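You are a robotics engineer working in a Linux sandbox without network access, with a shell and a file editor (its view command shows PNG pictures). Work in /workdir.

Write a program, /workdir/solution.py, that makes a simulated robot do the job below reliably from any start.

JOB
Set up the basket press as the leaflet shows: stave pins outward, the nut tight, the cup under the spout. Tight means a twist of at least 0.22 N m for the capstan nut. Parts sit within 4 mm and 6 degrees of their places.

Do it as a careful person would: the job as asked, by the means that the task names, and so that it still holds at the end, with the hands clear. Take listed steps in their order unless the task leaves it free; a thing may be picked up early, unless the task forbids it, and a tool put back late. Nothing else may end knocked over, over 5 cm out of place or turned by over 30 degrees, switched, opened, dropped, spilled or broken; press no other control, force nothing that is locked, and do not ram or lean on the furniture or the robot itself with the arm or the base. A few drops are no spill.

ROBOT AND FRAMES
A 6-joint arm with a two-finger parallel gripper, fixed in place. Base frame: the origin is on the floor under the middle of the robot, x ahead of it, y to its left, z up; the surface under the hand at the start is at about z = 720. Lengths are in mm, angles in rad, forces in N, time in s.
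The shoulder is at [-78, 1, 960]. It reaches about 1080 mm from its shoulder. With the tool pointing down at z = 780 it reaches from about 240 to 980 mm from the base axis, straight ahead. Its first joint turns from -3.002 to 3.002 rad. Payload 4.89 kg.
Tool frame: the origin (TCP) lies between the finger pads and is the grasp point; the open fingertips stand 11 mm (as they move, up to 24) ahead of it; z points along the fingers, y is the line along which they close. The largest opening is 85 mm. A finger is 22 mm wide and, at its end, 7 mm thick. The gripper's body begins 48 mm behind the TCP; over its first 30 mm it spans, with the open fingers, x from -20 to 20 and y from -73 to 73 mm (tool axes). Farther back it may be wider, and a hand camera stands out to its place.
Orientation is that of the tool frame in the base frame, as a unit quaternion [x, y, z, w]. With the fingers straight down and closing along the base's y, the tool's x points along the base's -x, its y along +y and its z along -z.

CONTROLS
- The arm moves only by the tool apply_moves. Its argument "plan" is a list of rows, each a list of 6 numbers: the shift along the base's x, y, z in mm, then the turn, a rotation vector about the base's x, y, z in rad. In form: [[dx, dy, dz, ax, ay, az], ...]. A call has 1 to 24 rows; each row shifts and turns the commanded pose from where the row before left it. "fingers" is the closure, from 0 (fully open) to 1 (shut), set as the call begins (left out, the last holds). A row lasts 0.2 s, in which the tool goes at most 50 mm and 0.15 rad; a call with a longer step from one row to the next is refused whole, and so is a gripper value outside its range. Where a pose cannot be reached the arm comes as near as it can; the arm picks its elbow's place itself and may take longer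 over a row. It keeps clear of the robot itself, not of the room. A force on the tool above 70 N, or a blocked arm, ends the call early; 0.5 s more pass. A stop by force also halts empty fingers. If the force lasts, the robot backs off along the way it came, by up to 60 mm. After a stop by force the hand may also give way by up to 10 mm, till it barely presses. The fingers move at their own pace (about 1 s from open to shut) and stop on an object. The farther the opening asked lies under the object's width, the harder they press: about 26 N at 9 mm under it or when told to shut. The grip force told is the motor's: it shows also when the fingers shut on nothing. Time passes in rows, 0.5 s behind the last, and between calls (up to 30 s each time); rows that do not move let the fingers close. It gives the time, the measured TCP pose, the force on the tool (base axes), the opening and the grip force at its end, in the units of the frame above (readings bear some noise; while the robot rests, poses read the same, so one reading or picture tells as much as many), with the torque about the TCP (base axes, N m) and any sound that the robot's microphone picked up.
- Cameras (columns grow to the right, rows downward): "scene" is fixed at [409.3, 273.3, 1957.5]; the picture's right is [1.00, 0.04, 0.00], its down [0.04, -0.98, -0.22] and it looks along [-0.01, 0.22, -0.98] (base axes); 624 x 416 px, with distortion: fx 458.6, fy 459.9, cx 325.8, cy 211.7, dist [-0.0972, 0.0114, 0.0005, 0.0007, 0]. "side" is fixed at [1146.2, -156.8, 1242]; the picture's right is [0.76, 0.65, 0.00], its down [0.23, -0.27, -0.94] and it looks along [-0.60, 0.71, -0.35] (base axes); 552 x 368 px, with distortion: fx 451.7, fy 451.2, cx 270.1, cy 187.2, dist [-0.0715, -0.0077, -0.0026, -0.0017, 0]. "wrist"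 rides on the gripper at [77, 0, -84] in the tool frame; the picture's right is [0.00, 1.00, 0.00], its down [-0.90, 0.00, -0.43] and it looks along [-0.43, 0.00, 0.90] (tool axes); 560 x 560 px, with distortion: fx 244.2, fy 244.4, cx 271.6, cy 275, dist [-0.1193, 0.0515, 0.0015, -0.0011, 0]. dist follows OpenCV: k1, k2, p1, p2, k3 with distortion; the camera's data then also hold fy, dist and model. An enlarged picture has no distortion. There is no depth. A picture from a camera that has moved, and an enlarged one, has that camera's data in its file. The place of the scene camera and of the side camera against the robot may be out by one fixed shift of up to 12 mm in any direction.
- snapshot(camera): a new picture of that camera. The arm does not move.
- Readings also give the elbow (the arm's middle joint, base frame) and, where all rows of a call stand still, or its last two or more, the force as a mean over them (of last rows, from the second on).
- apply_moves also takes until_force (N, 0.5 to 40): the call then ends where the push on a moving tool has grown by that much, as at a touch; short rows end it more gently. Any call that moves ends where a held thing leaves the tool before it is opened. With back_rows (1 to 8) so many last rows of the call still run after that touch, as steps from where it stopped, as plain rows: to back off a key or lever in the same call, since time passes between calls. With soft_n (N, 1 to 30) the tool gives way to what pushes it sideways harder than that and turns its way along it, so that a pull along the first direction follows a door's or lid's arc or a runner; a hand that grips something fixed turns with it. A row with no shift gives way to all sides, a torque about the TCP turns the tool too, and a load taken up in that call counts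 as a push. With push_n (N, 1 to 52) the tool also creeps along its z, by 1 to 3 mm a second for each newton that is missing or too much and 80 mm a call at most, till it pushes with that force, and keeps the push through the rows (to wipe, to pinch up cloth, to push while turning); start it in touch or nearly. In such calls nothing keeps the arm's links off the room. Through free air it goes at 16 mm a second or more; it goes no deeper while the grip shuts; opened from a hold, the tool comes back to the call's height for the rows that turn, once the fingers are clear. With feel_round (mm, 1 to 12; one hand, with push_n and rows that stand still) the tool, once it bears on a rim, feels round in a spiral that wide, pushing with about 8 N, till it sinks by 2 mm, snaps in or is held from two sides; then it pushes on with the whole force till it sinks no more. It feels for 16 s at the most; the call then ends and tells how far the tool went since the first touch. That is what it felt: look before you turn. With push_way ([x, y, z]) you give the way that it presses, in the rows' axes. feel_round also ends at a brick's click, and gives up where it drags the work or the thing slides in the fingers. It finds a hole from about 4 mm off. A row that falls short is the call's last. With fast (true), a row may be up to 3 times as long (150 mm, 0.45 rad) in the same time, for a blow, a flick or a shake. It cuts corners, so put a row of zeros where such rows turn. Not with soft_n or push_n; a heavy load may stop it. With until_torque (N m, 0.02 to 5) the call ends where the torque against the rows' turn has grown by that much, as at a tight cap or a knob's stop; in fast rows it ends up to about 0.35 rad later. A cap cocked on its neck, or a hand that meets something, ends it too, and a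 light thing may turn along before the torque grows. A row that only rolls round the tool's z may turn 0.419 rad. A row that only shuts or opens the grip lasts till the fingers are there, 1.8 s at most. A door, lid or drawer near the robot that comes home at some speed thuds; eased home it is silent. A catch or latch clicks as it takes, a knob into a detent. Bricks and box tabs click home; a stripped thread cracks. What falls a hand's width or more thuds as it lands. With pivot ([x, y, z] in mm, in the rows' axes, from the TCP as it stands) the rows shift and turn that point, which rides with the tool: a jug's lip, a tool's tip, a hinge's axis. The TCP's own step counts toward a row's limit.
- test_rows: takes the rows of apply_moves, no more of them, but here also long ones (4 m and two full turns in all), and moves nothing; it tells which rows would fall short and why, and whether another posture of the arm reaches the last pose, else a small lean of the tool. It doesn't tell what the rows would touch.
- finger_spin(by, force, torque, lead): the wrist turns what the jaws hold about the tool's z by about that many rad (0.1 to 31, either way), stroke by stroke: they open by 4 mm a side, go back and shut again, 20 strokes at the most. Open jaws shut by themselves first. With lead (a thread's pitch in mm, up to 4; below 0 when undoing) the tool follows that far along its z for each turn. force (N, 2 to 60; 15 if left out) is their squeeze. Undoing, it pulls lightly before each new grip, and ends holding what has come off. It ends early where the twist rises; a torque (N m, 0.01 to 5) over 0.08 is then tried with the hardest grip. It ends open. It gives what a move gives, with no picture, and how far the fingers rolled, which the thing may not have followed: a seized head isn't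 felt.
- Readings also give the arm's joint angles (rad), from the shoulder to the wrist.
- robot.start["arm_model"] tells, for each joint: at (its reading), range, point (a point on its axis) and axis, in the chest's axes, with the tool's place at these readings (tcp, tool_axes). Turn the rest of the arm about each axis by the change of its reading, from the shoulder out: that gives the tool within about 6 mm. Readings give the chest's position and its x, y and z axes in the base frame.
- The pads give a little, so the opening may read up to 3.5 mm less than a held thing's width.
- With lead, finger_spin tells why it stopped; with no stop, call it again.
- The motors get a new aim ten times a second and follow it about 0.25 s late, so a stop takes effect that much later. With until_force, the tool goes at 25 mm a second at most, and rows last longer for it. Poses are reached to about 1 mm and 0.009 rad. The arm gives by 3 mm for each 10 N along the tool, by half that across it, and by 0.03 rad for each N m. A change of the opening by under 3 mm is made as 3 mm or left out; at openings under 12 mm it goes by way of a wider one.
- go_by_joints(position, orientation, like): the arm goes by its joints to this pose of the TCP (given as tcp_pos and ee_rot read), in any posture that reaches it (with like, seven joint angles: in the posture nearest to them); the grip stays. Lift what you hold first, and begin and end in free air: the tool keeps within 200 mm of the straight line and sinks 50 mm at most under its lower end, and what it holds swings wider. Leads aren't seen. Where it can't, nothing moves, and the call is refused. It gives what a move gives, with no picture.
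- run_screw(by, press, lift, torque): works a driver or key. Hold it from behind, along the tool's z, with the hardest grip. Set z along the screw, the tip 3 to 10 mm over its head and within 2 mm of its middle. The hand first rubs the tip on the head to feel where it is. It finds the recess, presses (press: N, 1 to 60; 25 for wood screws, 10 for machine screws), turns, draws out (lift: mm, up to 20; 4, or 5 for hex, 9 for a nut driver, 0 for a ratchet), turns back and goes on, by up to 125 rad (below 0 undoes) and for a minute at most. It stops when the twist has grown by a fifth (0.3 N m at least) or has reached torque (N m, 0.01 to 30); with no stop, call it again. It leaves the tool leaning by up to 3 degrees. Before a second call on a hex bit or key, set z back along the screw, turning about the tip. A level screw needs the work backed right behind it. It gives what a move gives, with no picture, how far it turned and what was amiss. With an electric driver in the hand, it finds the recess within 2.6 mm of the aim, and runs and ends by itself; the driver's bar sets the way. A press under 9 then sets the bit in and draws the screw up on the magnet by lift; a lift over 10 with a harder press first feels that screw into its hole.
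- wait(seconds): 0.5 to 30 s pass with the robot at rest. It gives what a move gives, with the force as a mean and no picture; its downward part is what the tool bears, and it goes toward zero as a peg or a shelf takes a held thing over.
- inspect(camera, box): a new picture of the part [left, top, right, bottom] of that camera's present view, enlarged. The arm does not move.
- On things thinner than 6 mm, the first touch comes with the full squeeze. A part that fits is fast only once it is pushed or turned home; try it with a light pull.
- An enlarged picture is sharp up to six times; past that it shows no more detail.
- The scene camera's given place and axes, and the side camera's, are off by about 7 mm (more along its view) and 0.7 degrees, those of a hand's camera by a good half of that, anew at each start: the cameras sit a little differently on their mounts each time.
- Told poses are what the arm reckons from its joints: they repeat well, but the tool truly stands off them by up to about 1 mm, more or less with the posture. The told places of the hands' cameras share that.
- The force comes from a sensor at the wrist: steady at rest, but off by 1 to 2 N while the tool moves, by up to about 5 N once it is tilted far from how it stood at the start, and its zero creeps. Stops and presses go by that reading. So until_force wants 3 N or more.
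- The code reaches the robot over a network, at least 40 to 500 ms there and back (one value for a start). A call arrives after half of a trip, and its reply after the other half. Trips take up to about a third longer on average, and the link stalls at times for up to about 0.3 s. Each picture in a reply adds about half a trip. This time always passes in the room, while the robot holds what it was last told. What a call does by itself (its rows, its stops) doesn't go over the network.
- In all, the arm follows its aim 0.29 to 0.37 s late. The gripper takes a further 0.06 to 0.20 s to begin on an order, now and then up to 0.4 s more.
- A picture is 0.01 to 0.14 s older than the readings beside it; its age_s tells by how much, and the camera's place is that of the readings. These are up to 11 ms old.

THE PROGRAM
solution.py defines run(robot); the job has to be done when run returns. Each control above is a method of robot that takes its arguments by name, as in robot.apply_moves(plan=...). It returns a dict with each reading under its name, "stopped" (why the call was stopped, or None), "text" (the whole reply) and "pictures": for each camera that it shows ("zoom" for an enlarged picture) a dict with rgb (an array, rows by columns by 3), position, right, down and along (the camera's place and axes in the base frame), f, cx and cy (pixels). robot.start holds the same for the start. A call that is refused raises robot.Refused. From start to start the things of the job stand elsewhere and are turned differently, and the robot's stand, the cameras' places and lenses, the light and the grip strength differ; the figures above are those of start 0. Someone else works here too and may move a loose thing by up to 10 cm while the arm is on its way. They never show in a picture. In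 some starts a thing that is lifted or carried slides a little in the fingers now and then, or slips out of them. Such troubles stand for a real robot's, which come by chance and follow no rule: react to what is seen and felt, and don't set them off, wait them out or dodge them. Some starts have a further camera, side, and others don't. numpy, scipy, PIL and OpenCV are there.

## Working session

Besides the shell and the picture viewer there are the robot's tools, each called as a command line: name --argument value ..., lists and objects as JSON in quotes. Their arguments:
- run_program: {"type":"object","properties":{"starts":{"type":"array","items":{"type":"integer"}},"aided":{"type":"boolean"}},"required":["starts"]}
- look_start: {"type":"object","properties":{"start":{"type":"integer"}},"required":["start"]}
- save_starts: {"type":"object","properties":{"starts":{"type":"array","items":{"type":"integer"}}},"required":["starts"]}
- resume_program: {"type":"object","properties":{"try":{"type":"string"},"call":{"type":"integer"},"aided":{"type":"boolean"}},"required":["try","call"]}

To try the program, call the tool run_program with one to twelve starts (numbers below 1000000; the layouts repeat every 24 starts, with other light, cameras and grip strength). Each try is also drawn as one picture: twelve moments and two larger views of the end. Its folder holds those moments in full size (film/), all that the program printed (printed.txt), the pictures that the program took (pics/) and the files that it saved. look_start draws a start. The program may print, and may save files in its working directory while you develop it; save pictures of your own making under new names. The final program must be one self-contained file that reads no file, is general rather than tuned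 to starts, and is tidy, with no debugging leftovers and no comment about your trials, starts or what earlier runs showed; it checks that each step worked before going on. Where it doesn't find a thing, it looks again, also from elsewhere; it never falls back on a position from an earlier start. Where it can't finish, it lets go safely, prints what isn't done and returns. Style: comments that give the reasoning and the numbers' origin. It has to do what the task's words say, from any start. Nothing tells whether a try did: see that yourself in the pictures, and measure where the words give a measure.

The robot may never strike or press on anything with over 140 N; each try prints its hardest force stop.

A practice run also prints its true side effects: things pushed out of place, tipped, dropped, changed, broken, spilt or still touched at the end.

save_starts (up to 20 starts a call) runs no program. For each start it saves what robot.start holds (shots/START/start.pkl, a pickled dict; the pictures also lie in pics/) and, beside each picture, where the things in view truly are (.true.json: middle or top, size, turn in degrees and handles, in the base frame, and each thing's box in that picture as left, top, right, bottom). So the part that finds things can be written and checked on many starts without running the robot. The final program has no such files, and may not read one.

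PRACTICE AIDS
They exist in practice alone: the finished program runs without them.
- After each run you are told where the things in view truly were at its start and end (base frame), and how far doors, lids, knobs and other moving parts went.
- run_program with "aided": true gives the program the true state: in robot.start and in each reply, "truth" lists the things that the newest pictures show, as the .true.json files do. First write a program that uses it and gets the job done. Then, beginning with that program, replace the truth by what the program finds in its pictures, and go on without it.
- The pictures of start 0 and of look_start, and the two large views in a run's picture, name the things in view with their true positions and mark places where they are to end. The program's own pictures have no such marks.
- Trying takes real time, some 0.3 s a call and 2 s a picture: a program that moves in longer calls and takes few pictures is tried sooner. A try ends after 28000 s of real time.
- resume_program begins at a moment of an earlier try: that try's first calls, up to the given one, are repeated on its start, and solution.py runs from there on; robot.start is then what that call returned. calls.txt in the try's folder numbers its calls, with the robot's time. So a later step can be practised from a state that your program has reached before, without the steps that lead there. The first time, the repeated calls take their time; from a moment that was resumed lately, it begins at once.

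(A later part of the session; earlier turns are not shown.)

```bash
cd /workdir; ls dev dev/src; wc -l dev/src/*.py
```

```text
dev:
build.py
core.py
dd.py
drops
e1.py
e10.py
e11.py
e12.py
e2.py
e3.py
e4.py
e5.py
e6.py
e7.py
e8.py
e9.py
gt.pkl
hd.py
hooks.py
lib0.py
lint.py
m1.pkl
m1.py
m2.py
m3.pkl
m3.py
m4.py
m5.py
m6.py
m7.py
m8.py
mont.py
pv.py
src
src_011
src_020
src_030
sumlog.sh
sv.py
t1.py
t10.py
t11.py
t12.py
t13.py
t14.py
t15.py
t16.py
t17.py
t18.py
t19.py
t2.py
t20.py
t21.py
t22.py
t23.py
t24.py
t25.py
t26.py
t27.py
t28.py
t29.py
t3.py
t30.py
t31.py
t32.py
t33.py
t34.py
t35.py
t36.py
t4.py
t5.py
t6.py
t7.py
t8.py
t9.py
vis0.py

dev/src:
00_head.py
10_geom.py
20_models.py
30_arm.py
40_vision.py
45_find.py
47_hunt.py
50_plan.py
60_job.py
    40 dev/src/00_head.py
   165 dev/src/10_geom.py
   131 dev/src/20_models.py
   156 dev/src/30_arm.py
   287 dev/src/40_vision.py
   211 dev/src/45_find.py
   184 dev/src/47_hunt.py
   510 dev/src/50_plan.py
   666 dev/src/60_job.py
  2350 total
```

```bash
cd /workdir/dev; cat src/60_job.py
```

```text
# ----------------------------------------------------------------------------------- the job

SAFE = TABLE + 275  # nothing on the bench is higher: the leaflet's top is at 268, the spindle's at 235
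# The least likeness of a thing that is taken for found. A bag's edges are soft and its shape varies.
SURE = dict.fromkeys(COUNTS, 0.45) | {"bag": 0.33, "rack": 0.3, "leaflet": 0.3}
TILES = [(x, y, 0) for y, way in ((-150, 1), (30, -1), (210, 1)) for x in np.arange(-540, 540, 175)[::way]]  # of the bench
PITCH = 1.75  # the spindle is an M12
TIGHT = 0.32  # N m: the task's 0.22, with room for the thread's drag (0.04) and the sensor's noise


def viewpoint(point, distance, heading=0.0):
    """A tool pose whose camera looks at a point about as steeply as the arm's reach allows."""
    for tilt, swing in sorted(itertools.product(range(-15, 46, 5), (0, -45, 45, -90, 90, -135, 135)),
                              key=lambda option: abs(option[0]) + abs(option[1]) / 10):
        axes = tool_axes(wrap(bearing(point) + heading + swing * DEG), tilt * DEG)
        sight = axes @ (-0.1, 0, 0.995)  # the middle of the picture's upper half, which the fingers leave free
        tcp = pose(point - distance * sight - axes @ CAMERA[:3, 3], axes)
        tcp[2, 3] = max(tcp[2, 3], SAFE + 30)
        if reachable(tcp):
            return tcp
    return within_reach(tcp)


def side_view(point, azimuth, bench):
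    """A tool pose whose camera looks at a point from one side, 30 degrees off the vertical if the arm can."""
    for slant, spin in itertools.product(np.array([30, 20, 10, 0]) * DEG, np.array([0, 60, -60, 120, -120]) * DEG):
        yaw = azimuth + np.pi + spin
        eye = point + 330 * (turn(UP * azimuth) @ (np.sin(slant), 0, np.cos(slant)))
        for tilt in np.array([10, 25, 40]) * DEG:
            axes = tool_axes(yaw, tilt)
            tcp = pose(eye - axes @ CAMERA[:3, 3], axes)
            tcp[2, 3] = max(tcp[2, 3], SAFE + 30)
            seen = carry(inverse(tcp @ CAMERA), point)
            if reachable(tcp) and abs(seen[0]) < 0.5 * seen[2] and -0.7 * seen[2] < seen[1] < -0.2 * seen[2] and bench.room(tcp, FULL_GAP, []) > 5:
                return tcp
    return viewpoint(point, 400)


class Job:
    def __init__(self, robot):
        self.robot, self.arm = robot, Arm(robot)
        self.eyes = Eyes(self.arm)
        self.bench = None
        self.load, self.grip = None, None  # the thing in the hand
        self.held, self.seen = None, None  # its pose in the tool frame: as reckoned, and as the camera shows it
        self.doubts = []  # places where things may no longer be as they were seen
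        self.aim = None  # the tool pose of the grip or entry that is being tried
        self.seeds = itertools.count()
        self.stuck = -1  # counts the times that a part couldn't be taken
        self.tight = False

    # ---- moving

    def check(self, stopped):
        """Take in how a move ended."""
        if self.load:
            self.load.frame = self.arm.tcp @ self.held
            if abs(self.arm.gap - self.grip.width) > 4 or "left the tool" in (stopped or ""):
                thing, self.load = self.load, None
                self.forget(thing)
                raise Trouble(f"the {thing.kind} has left the fingers")
        if stopped:
            self.doubts.append(self.arm.tcp[:3, 3])
            raise Trouble("the hand met something on its way")

    def travel(self, goal, gap=None):
        """Up, over everything, and down to a pose."""
        points = hand_at(0).corners
        if self.load:
            points = np.r_[points, carry(self.held, self.load.shape.hull)]
        under = max(-(points @ end[2, :3]).min() for end in (self.arm.tcp, goal))
        self.check(self.arm.follow(arc(self.arm.tcp, goal, SAFE + under), gap))

    def look_from(self, tcp, point, reach):
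        """A picture of a place, taken as near to a pose as the arm gets."""
        with contextlib.suppress(OutOfReach):
            self.travel(tcp, FULL_GAP)
        return self.eyes.look(point, reach)

    def approach(self, goal):
        """Move gently to a pose; a touch counts as arriving if it comes in the last 2 mm."""
        stopped = self.arm.move(goal, until_force=5)
        self.check(stopped if length(self.arm.tcp[:3, 3] - goal[:3, 3]) > 2 else None)

    def retreat(self):
        """Take the open hand off a part, and up."""
        with contextlib.suppress(OutOfReach):
            self.check(self.arm.move(shifted(self.arm.tcp, 30 * way_in(self.arm.tcp)), 6))
            self.shift(70 * UP, 30)

    # ---- finding things

    def find_press(self):
        """Find the press in the scene picture; if the arm hides it there, from another stance."""
        start = self.arm.tcp
        for swing in (0, 0.5, -0.5):
            with contextlib.suppress(Trouble):
                if swing:  # gently, as the walls aren't known yet
                    stance = level(*SHOULDER) @ level(yaw=swing) @ level(*-SHOULDER) @ start
                    self.arm.follow(arc(self.arm.tcp, stance, stance[2, 3]), until_force=8)
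                place, redness = spot_tray(View(self.robot.snapshot(camera="scene")["pictures"]["scene"]))
                if redness > 0.15 and self.measure_press(place):
                    return
        raise GiveUp("the press isn't found")

    def measure_press(self, place):
        """Calibrate the wrist camera on the press, from four sides; False if it isn't at that place."""
        heading, views, frames = bearing(place), [], []
        for spin, ahead, side, height in ((2.3, 70, -60, 410), (0.8, 130, 60, 390), (-0.8, 0, -60, 420), (-2.3, 70, 60, 400)):
            axes = tool_axes(heading + spin)
            eye = place + turn(UP * (heading + spin)) @ (-ahead, side, height)
            view = self.look_from(within_reach(pose(eye - axes @ CAMERA[:3, 3], axes)), place + 70 * UP, 165)
            place, redness = spot_tray(view)
            if redness < 0.15:
                return False
            if frames:
                frame = level(*place, yaw_of(frames[-1]))
            else:
                frame = sweep(PRESS, level(*place), [view], 4, 2, np.arange(0, 360, 3) * DEG)
            frame = sweep(PRESS, frame, [view], 6, 1.5, (-0.03, 0, 0.03))
            frames.append(refine(PRESS, frame, [view], spread=(20, 20, 8, 1e-6, 1e-6, 0.1)))
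            views.append(view)
        press, mount, _ = calibrate(views, frames)
        if edge_support(PRESS, press, views)[0] < 0.45:
            return False
        self.bench, self.eyes.mount = Bench(press), mount
        return True

    def survey_bench(self):
        """Take pictures of the whole bench, and add the missing things that stand on it."""
        press = self.bench.press
        views = [self.look_from(viewpoint(point, 440), point, 250) for point in carry(press, TILES)]
        if not any(self.eyes.blue):
            # The table's blue is the bluest half of what the bench shows.
            grid = carry(press, [(x, y, 0) for x in np.arange(*BENCH[:2], 15) for y in np.arange(BENCH[2], 200, 15)])
            hues = np.concatenate([View.read(v.hue, v.project(grid)[v.inside(v.project(grid))]) for v in views])
            self.eyes.blue = np.median(hues[hues[:, 0] < np.percentile(hues[:, 0], 60)], 0)
            views = [v.tinted(self.eyes.blue) for v in views]
        top = TopView(views, press, (BENCH[0] + 20, BENCH[1] - 20, BENCH[2] - 10, BENCH[3] - 60))
        for kind in COUNTS:
            if self.bench.missing(kind):
                self.detect(top, kind)
        return views

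    def views_round(self, point, reach):
        """Pictures of a place from six sides and from above."""
        sides = [side_view(point, bearing(point) + a, self.bench) for a in np.arange(30, 360, 60) * DEG]
        return [self.look_from(tcp, point, reach) for tcp in [*sides, viewpoint(point, 380)]]

    def detect(self, top, kind):
        """Add the missing things of a kind that the views show standing on the table."""
        shape = SHAPES[kind]
        rest = pose(-shape.middle * (1, 1, 0))
        yaws = {"rack": [0], "leaflet": np.arange(-14, 15), "disc": [0], "cup": [0]}.get(kind)
        step = np.clip(250 / shape.radius, 3, 10)
        yaws = np.arange(0, 360 if kind in ("bag", "plate", "stave") else 180, step) if yaws is None else yaws
        found = []
        for _, frame in top.candidates(kind, rest, np.array(yaws) * DEG, COUNTS[kind] + 3):
            if self.bench.vacant(carry(frame, shape.middle)):
                found.append(fit(kind, frame, top.views, self.bench.solids(), 3.0, np.array([-0.5, 0, 0.5]) * step * DEG))
        for frame, score in sorted(found, key=lambda f: -f[1]):
            thing = Thing(kind, frame)
            if self.bench.missing(kind) and score > SURE[kind] and self.bench.vacant(thing.middle):
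                if sunk(shape, frame, [(PRESS, self.bench.press)]) < 4:  # the press's board is of the blocks' wood
                    self.bench.things.append(thing)

    def locate(self, thing, allowance=0.0):
        """Measure a level thing from where the hand is; False if it isn't there."""
        view = self.eyes.look_at(thing.shape, thing.frame, 20)
        frame, score = fit(thing.kind, thing.frame, [view], self.bench.solids(thing), 4.0, np.array([-4, 0, 4]) * DEG)
        if score + allowance < SURE[thing.kind]:
            return False
        thing.frame = frame
        return True

    def forget(self, thing):
        self.bench.things.remove(thing)
        self.doubts.append(thing.middle)

    def review(self, point):
        """Check the things round a point against new pictures, then seek there whatever is missing."""
        bench, point = self.bench, point * (1, 1, 0) + (TABLE + 30) * UP
        views = self.views_round(point, 170)
        doubted = self.take_stock(views, point)
        found = {}
        for _ in range(sum(map(bench.missing, ORDER))):
            for kind in ORDER:
                if bench.missing(kind) and kind not in found:
                    places = [bench.press @ slot for slot in bench.open_slots(kind)[::len(slots(kind)[0])]]
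                    places = [frame for frame in places if length((frame[:3, 3] - point)[:2]) < 150]
                    found[kind] = seek(kind, views, bench.solids(), point, 190, next(self.seeds), places)
            kind = max(found, key=lambda k: found[k][1] - SURE[k], default=None)
            if kind is None or found[kind][1] < SURE[kind]:
                break
            thing = Thing(kind, found.pop(kind)[0])
            thing.slot = next((slot for slot in bench.open_slots(kind) if bench.sits_in(thing, slot)), None)
            bench.things.append(thing)
            # What was found near it, or not at all, may show better now that it is known.
            found = {k: (frame, score) for k, (frame, score) in found.items() if score > SURE[k]
                     and length(carry(frame, SHAPES[k].middle) - thing.middle) > thing.shape.radius + SHAPES[k].radius}
        # A thing that shows poorly, but nowhere else, is still where it was.
        for score, thing in doubted:
            if score > 0.15 and bench.missing(thing.kind) and bench.vacant(thing.middle):
                bench.things.append(thing)

    def take_stock(self, views, point):
        """Measure the things round a point anew. Those that don't show as they should are struck
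        off and returned, with their likeness. What lies under a later layer of the press can't move."""
        bench, doubted = self.bench, []
        layer = max([ORDER.index(t.kind) for t in bench.things if t.slot is not None and t.kind != "cup"], default=0)
        for thing in bench.things:
            if thing.kind not in ORDER[0 if thing.slot is None else layer:] or length((thing.middle - point)[:2]) > 210:
                continue
            others = bench.solids(thing)
            if edge_support(thing.shape, thing.frame, views, others)[1] > 0.6 * thing.shape.crease.sum():
                frame = refine(thing.shape, thing.frame, views, others, (2, 2, 0.3, 0.005, 0.005, 0.05))
                score = likeness(thing.kind, frame, views, others)
                if score < SURE[thing.kind] - (0.05 if thing.slot is None else 0.15):
                    doubted.append((score, thing))
                elif thing.standing:
                    thing.frame = level(*frame[:2, 3], TABLE, yaw_of(frame))
                else:
                    thing.frame = frame
                    if thing.slot is not None and not bench.sits_in(thing, thing.slot, 3.5, 5 * DEG):
                        thing.slot = None
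        bench.things = [t for t in bench.things if all(t is not other for _, other in doubted)]
        return sorted(doubted, key=lambda entry: -entry[0])

    def search(self, kind):
        """Look the whole bench over for a missing part, then closely at the likeliest places."""
        views, sightings = self.survey_bench(), []
        for point in carry(self.bench.press, TILES) if self.bench.missing(kind) else []:
            near = sorted((v for v in views if v.inside(v.project(point), 20)), key=lambda v: length(v.eye - point))[:5]
            sightings.append(seek(kind, near, self.bench.solids(), point, 120, next(self.seeds)))
        places = [carry(frame, SHAPES[kind].middle) for frame, _ in sorted(sightings, key=lambda entry: -entry[1])]
        for place in [*places[:3], self.bench.press[:3, 3]]:
            if self.bench.missing(kind):
                self.review(place)

    # ---- handling

    def pads(self):
        """Frame between the pads, with z along the closing line."""
        return self.arm.tcp @ pose((0, 0, tip_reach(self.arm.gap) - 10), np.c_[Z, X, Y])

    def sag(self):
        """How far the hoop has swung down about the lug that it is held by; under 8 degrees count as none.
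        A weak grip can't hold it level, so it is left to hang till its far side rests on something."""
        swing = turn_between(self.held, inverse(self.grip.local)) @ Y
        return swing if self.load.kind == "hoop" and self.grip.fits and abs(swing) > 8 * DEG else 0.0

    def resting(self, share=1.0):
        """The held part's pose in the tool frame, with its sag (or a share of that) undone."""
        return nudged(self.held, (0, 0, 0, 0, share * self.sag(), 0), level(z=tip_reach(self.grip.width) - 10))

    def carry_to(self, frame, step=45.0, **options):
        """Move the held part straight to a pose."""
        self.check(self.arm.move(frame @ inverse(self.resting()), step, **options))

    def shift(self, by, step=45.0, **options):
        self.check(self.arm.move(within_reach(shifted(self.arm.tcp, by)), step, **options))

    def draw_out(self):
        """A held part that is under the tray or the spout has to come out sideways before it can rise."""
        points = carry(inverse(self.bench.press) @ self.arm.tcp @ self.held, self.load.shape.cloud)
        away, points = unit(points.mean(0) * (1, 1, 0)), points[points[:, 2] < 60]
        for distance in range(0, 100, 5):
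< truncated lines 268-386 >
...self.arm.tcp @ self.resting()) < 25 * DEG
        self.carry_over(shifted(goal, 20 * UP))
        self.check_load()
        if self.sag():
            self.carry_to(shifted(goal, 20 * UP), until_force=10)
        self.lower(goal, -18)  # a part that has swung in the fingers may touch down as early as this
        self.lower(goal, 8 if tilt_of(goal) < 1 * DEG else 1)
        self.let_go(self.grip.slack)
        thing.frame = goal
        if not (simple and self.locate(thing)):
            self.forget(thing)

    def drag(self, thing):
        """Draw a thing that the fingers can't get round into the clear, with their tips on it."""
        plan = plan_drag(self.bench, thing)
        if plan:
            tcp, shift = plan
            self.aim = tcp
            self.travel(shifted(tcp, LIFT * UP), 0)
            self.check(self.arm.move(shifted(tcp, 50 * UP)))
            self.check(self.arm.move(shifted(tcp, 6 * UP), until_force=5))
            thing.frame = shifted(thing.frame, shift / 2)
            self.forget(thing)
            touched = self.arm.move(shifted(tcp, -10 * UP), 2.0, until_force=4)
            count = int(length(shift) / 4) + 1
            options = {"push_n": 6, "push_way": [0, 0, -1]} if touched else {"until_force": 10}
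            self.arm.rows([STILL] * 5 + [[*shift / count, 0, 0, 0]] * count, **options)
            self.retreat()
            self.bench.failures.append(tcp)  # if the thing hasn't moved, the next try is a different one
            self.aim = None
        return bool(plan)

    def hook(self, goal):
        """Set a sagging hoop's low side on the pins behind the staves, and swing its lug down about that."""
        outward = -np.sign(self.grip.local[0, 3]) * goal[:3, 0]
        edge = 75.8 * outward @ goal[:3, :3]  # of the ring's inside, across from the hand
        axes = (goal @ inverse(self.resting()))[:3, :3]

        def tcp_for(beyond, over, share=0.0):
            return pose(carry(goal, edge) + beyond * outward + over * UP - axes @ carry(self.resting(share), edge), axes)

        # It comes down 6 mm beyond the staves, to midway between their tops and their pins. Drawn back
        # 2 mm more than it takes, it leans on them, and so can't miss the pins.
        start = tcp_for(6, 13)
        way = [shifted(start, max(0, self.arm.tcp[2, 3] - start[2, 3]) * UP), start, tcp_for(-2, 13)]
        # At 11 degrees its near side is about to pass the staves' tops.
        way += [tcp_for(-2, 0, share) for share in np.linspace(0, max(0, 1 - 11 * DEG / abs(self.sag())), 6)]
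        for tcp in way:
            self.check(self.arm.move(tcp, until_force=10))
        self.held, self.seen = self.resting(), self.resting() @ inverse(self.held) @ self.seen

    def insert(self, slot):
        """Bring the held part to its place and seat it there."""
        thing, goal = self.load, self.bench.press @ slot
        outward, height, mouth, home, pokes = ENTRIES[thing.kind]
        if length(thing.middle - carry(goal, thing.shape.middle)) > 20:
            gate = gate_of(self.bench, thing.kind, goal)
            self.carry_over(gate)
            shows = self.check_load()
            tcp = goal @ inverse(self.resting())
            if not shows or strain(tcp) == np.inf or self.bench.room(tcp, self.grip.width, self.bench.solids(thing)) < 0.3:
                raise Trouble(f"the {thing.kind} has slid too far in the fingers")
            if self.sag():
                self.hook(goal)
            else:
                self.carry_to(gate, until_force=4)
            if outward:
                self.carry_to(shifted(goal, height * UP), until_force=4)
        self.carry_to(shifted(goal, (mouth + 7) * UP), until_force=4)
        self.check_load()
        goal, rim = self.local_press() @ slot, mouth
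        self.aim = goal @ inverse(self.resting())
        for poke in pokes:
            aim = goal @ pose((*poke, 0))
            self.carry_to(shifted(aim, (rim + 5) * UP), until_force=6)
            rest = self.lower(aim, -rim - 2.5)
            if rest < rim + 3.5 or not self.arm.reply["stopped"]:
                rest = self.lower(aim)
            if rest < home:
                return
            rim = max(mouth, rest)
            self.shift(4 * UP)
        raise Trouble(f"the {thing.kind} doesn't go down into its place")

    def place(self, slot):
        thing = self.load
        self.insert(slot)
        self.let_go(self.grip.slack + (8 if thing.kind == "cup" else 0))  # the cup widens towards its rim
        thing.frame = level(*thing.frame[:3, 3], yaw_of(thing.frame)) if thing.kind == "nut" else self.bench.press @ slot
        # It was felt to go home, so a poorer likeness will do.
        if not self.locate(thing, 0.1) or not self.bench.sits_in(thing, slot):
            self.forget(thing)
            raise Trouble(f"the {thing.kind} isn't seen in its place")
        thing.slot, self.aim = slot, None

    def screw(self):
        """Run the nut down and tighten it. The fingers take its hub between its arms, so each
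        new grip begins with a look."""
        nut = next(t for t in self.bench.things if t.kind == "nut")
        arm, seat, opening = self.arm, self.bench.press @ nut.slot, 44
        if length((arm.tcp[:3, 3] - seat[:3, 3])[:2]) > 30 or lean_of(arm.tcp) > 5 * DEG:
            self.travel(within_reach(pose(seat[:3, 3] + 80 * UP, tool_axes(bearing(seat[:3, 3])))), opening)
        for _ in range(20):  # 10 mm of thread take 12 strokes of half a turn
            view, others = self.eyes.look_at(nut.shape, nut.frame, 25), self.bench.solids(nut)
            frame = sweep(nut.shape, level(*seat[:2, 3], nut.frame[2, 3]), [view], 0, 1, np.arange(0, 180, 3) * DEG, others)
            nut.frame = refine(nut.shape, frame, [view], others, (0.5, 0.5, 5, 1e-6, 1e-6, 0.3))
            if likeness("nut", nut.frame, [view], others) < 0.3:
                self.forget(nut)
                raise Trouble("the nut isn't seen on the spindle")
            # The pads sit firmest a sixteenth of a turn clockwise from square to the arms, where the hub
            # is narrowest. Should they slip from there, they come up against the arms and drive those.
            place = (*seat[:2, 3], nut.frame[2, 3] + 11 + tip_reach(30))
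            tcps = pose(place, tool_axes(yaw_of(nut.frame) + np.array([-22.5, 157.5]) * DEG))
            tcp = tcps[np.argmin(np.where(reachable(tcps), joints(tcps)[2], np.inf))]
            self.check(arm.follow(arc(arm.tcp, shifted(tcp, 30 * UP), 0), opening))
            self.check(arm.move(shifted(tcp, 5 * UP), until_force=5))
            self.approach(tcp)
            tight = self.stroke(nut, 0.2 if nut.frame[2, 3] - seat[2, 3] > 2.5 else 0.08)
            arm.grasp(opening)
            self.shift(40 * UP, 10)
            if tight:
                if nut.frame[2, 3] - seat[2, 3] > 4:
                    raise GiveUp("the nut binds before it reaches the disc")
                self.tight = True
                return
        raise GiveUp("the nut doesn't get tight")

    def twist(self):
        """The torque about the vertical, as the mean of four readings; one alone is off by 0.02 N m."""
        return np.mean([self.arm.note(self.robot.wait(seconds=0.5))["torque"][2] for _ in range(4)])

    def stroke(self, nut, pace):
        """Grip the nut and turn it clockwise as far as the wrist goes, by pace in each row; True once it is tight."""
        arm, zero, careful = self.arm, self.twist(), 0
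        arm.grasp(0)
        for _ in range(70):
            roll = joints(arm.tcp)[2]
            if roll > ROLL_LIMIT - 0.13:
                break
            # A stop takes effect 0.3 s late, and leaves no twist to read. So after one, the nut is
            # turned in steps of 0.04 rad, which add 0.05 N m each once it bears on the disc.
            count, step, options = (2, 0.02, {}) if careful else (22, pace, {"until_torque": 0.13})
            step = min(step, (ROLL_LIMIT - 0.1 - roll) / count)
            stopped = arm.rows([[0, 0, -PITCH * step / (2 * np.pi), 0, 0, -step]] * count + [STILL] * 2, **options)
            careful = 20 if stopped else max(0, careful - 1)
            nut.frame = shifted(nut.frame, -PITCH * (joints(arm.tcp)[2] - roll) / (2 * np.pi) * UP)
            if arm.torque[2] - zero > TIGHT - 0.03 and self.twist() - zero > TIGHT:
                return True
        return False

    # ---- the steps

    def move_aside(self, thing, goals=None):
        plan = plan_aside(self.bench, thing, goals)
        if plan:
            self.pick(thing, plan[0])
            self.set_down(plan[1])
            self.bench.failures.append(plan[1] @ plan[0].local)  # if it has to be moved again, then to another place
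        return bool(plan)

    def transfer(self, things, goals):
        plan = things and plan_transfer(self.bench, things, goals)
        if plan:
            self.pick(*plan[:2])
            self.place(inverse(self.bench.press) @ plan[2])
        return bool(plan)

    def advance(self, kind):
        """Put one part of a kind in its place, or make that easier."""
        bench = self.bench
        things, goals = bench.loose(kind), [bench.press @ slot for slot in bench.open_slots(kind)]
        # What has fallen into the press comes out first, from the top down; then what has fallen elsewhere.
        fallen = sorted((t for t in bench.loose() if bench.astray(t) or t.kind == kind and not t.standing), key=lambda t: -t.middle[2])
        for thing in fallen:
            if thing.kind == kind and tilt_of(thing.frame) < 25 * DEG and self.transfer([thing], goals):
                return
            if self.move_aside(thing, goals if thing.kind == kind else None) or bench.astray(thing) and self.drag(thing):
                return
        standing = [t for t in things if t.standing]
        if self.transfer(standing, goals) or any(self.move_aside(thing, goals) for thing in standing):
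            return
        # It can't be taken as it lies: draw it into the clear, or clear away a neighbour.
        apart = {t: length(t.middle - things[0].middle) - t.shape.radius for t in bench.loose() if t is not things[0]}
        neighbours = [t for t in sorted(apart, key=apart.get) if apart[t] < 90]
        ways = [functools.partial(self.drag, things[0])] + [functools.partial(self.move_aside, t) for t in neighbours[:2]]
        self.stuck += 1  # each time, another way comes first
        if not any(ways[(self.stuck + k) % len(ways)]() for k in range(len(ways))):
            self.doubts.append(things[0].middle)
            raise Trouble(f"no way is found to take the {kind}")

    def recover(self):
        """Get the hand empty and clear, and look at whatever may have been upset."""
        if self.load:
            self.shift(6 * UP, 3)
            self.check_load()
            held = Grip(self.load.shape, inverse(self.resting()), self.grip.width, 0, False, 8)
            plan = plan_aside(self.bench, self.load, held=held)
            if not plan:
                raise GiveUp(f"no place is found to set the {self.load.kind} down")
            self.set_down(plan[1])
        while self.doubts:
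            point = self.doubts.pop()
            self.doubts = [p for p in self.doubts if length((p - point)[:2]) > 80]
            self.review(point)

    def finished(self):
        """Look the press over from all sides; False if the cup has to be set again."""
        bench = self.bench
        views = self.views_round(bench.press[:3, 3] + 120 * UP, 170)
        for thing in bench.things:
            if thing.kind in ("stave", "hoop", "block", "cup"):  # the rest is hidden, or held by the spindle
                others = bench.solids(thing)
                # What went in later may have pushed it from where it was seen, most likely home.
                fits = [refine(thing.shape, frame, views, others, (2, 2, 2, 0.02, 0.02, 0.05))
                        for frame in (thing.frame, bench.press @ thing.slot)]
                scores = [likeness(thing.kind, frame, views, others) for frame in fits]
                thing.frame = fits[np.argmax(scores)]
                if not bench.sits_in(thing, thing.slot, 4, 6 * DEG) or max(scores) < 0.15:
                    if thing.kind != "cup":
                        raise GiveUp(f"a {thing.kind} is off its place under the tight nut")
                    self.forget(thing)
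                    return False
        return True

    def work(self):
        """Take the leaflet's steps in their order, each as often as it needs."""
        self.find_press()
        self.survey_bench()
        self.carry_on()

    def carry_on(self):
        searches, most, idle = 0, 0, 0
        while idle < 30:  # a fallen part takes up to four steps: out of the press, on its side, upright, into place
            seated = sum(t.slot is not None for t in self.bench.things)
            most, idle = max(most, seated), 0 if seated > most else idle + 1
            try:
                self.recover()
                lost = next((kind for kind in ORDER if self.bench.missing(kind)), None)
                kind = next((kind for kind in ORDER if self.bench.open_slots(kind)), None)
                if lost:
                    searches += 1
                    if searches > 6:
                        raise GiveUp(f"a {lost} isn't found")
                    self.search(lost)
                elif kind in ("cup", None) and not self.tight:
                    self.screw()
                elif kind:
                    self.advance(kind)
                elif self.finished():
                    return
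            except Trouble as trouble:
                print(f"Trying again: {trouble}.")
                if self.aim is not None:
                    self.bench.failures.append(self.aim)
                self.aim = None
        raise GiveUp("too many steps have failed")

    def stand_clear(self):
        """Lower whatever is in the hand till it bears on something, let go, and rise."""
        arm = self.arm
        if self.load:
            with contextlib.suppress(OutOfReach):
                arm.move(shifted(arm.tcp, (TABLE - arm.tcp[2, 3]) * UP), 5, until_force=4)
            arm.grasp(self.grip.slack)
        with contextlib.suppress(OutOfReach):
            arm.move(shifted(arm.tcp, 30 * way_in(arm.tcp)), 6)
            arm.move(within_reach(shifted(arm.tcp, max(0, SAFE + 60 - arm.tcp[2, 3]) * UP)), 30)

    def left_to_do(self):
        kinds = [kind for kind in ORDER if not self.bench or self.bench.open_slots(kind)]
        return [f"place the {kind}" + "s" * (COUNTS[kind] > 1) for kind in kinds] + ["tighten the nut"] * (not self.tight)


def run(robot):
    job = Job(robot)
    try:
        job.work()
        print("The press is set up.")
    except Exception as reason:  # whatever ends the work, the hand must let go and stand clear
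        job.stand_clear()
        print(f"Stopped: {reason}. Not done: {', '.join(job.left_to_do()) or 'to put that right'}.")
```

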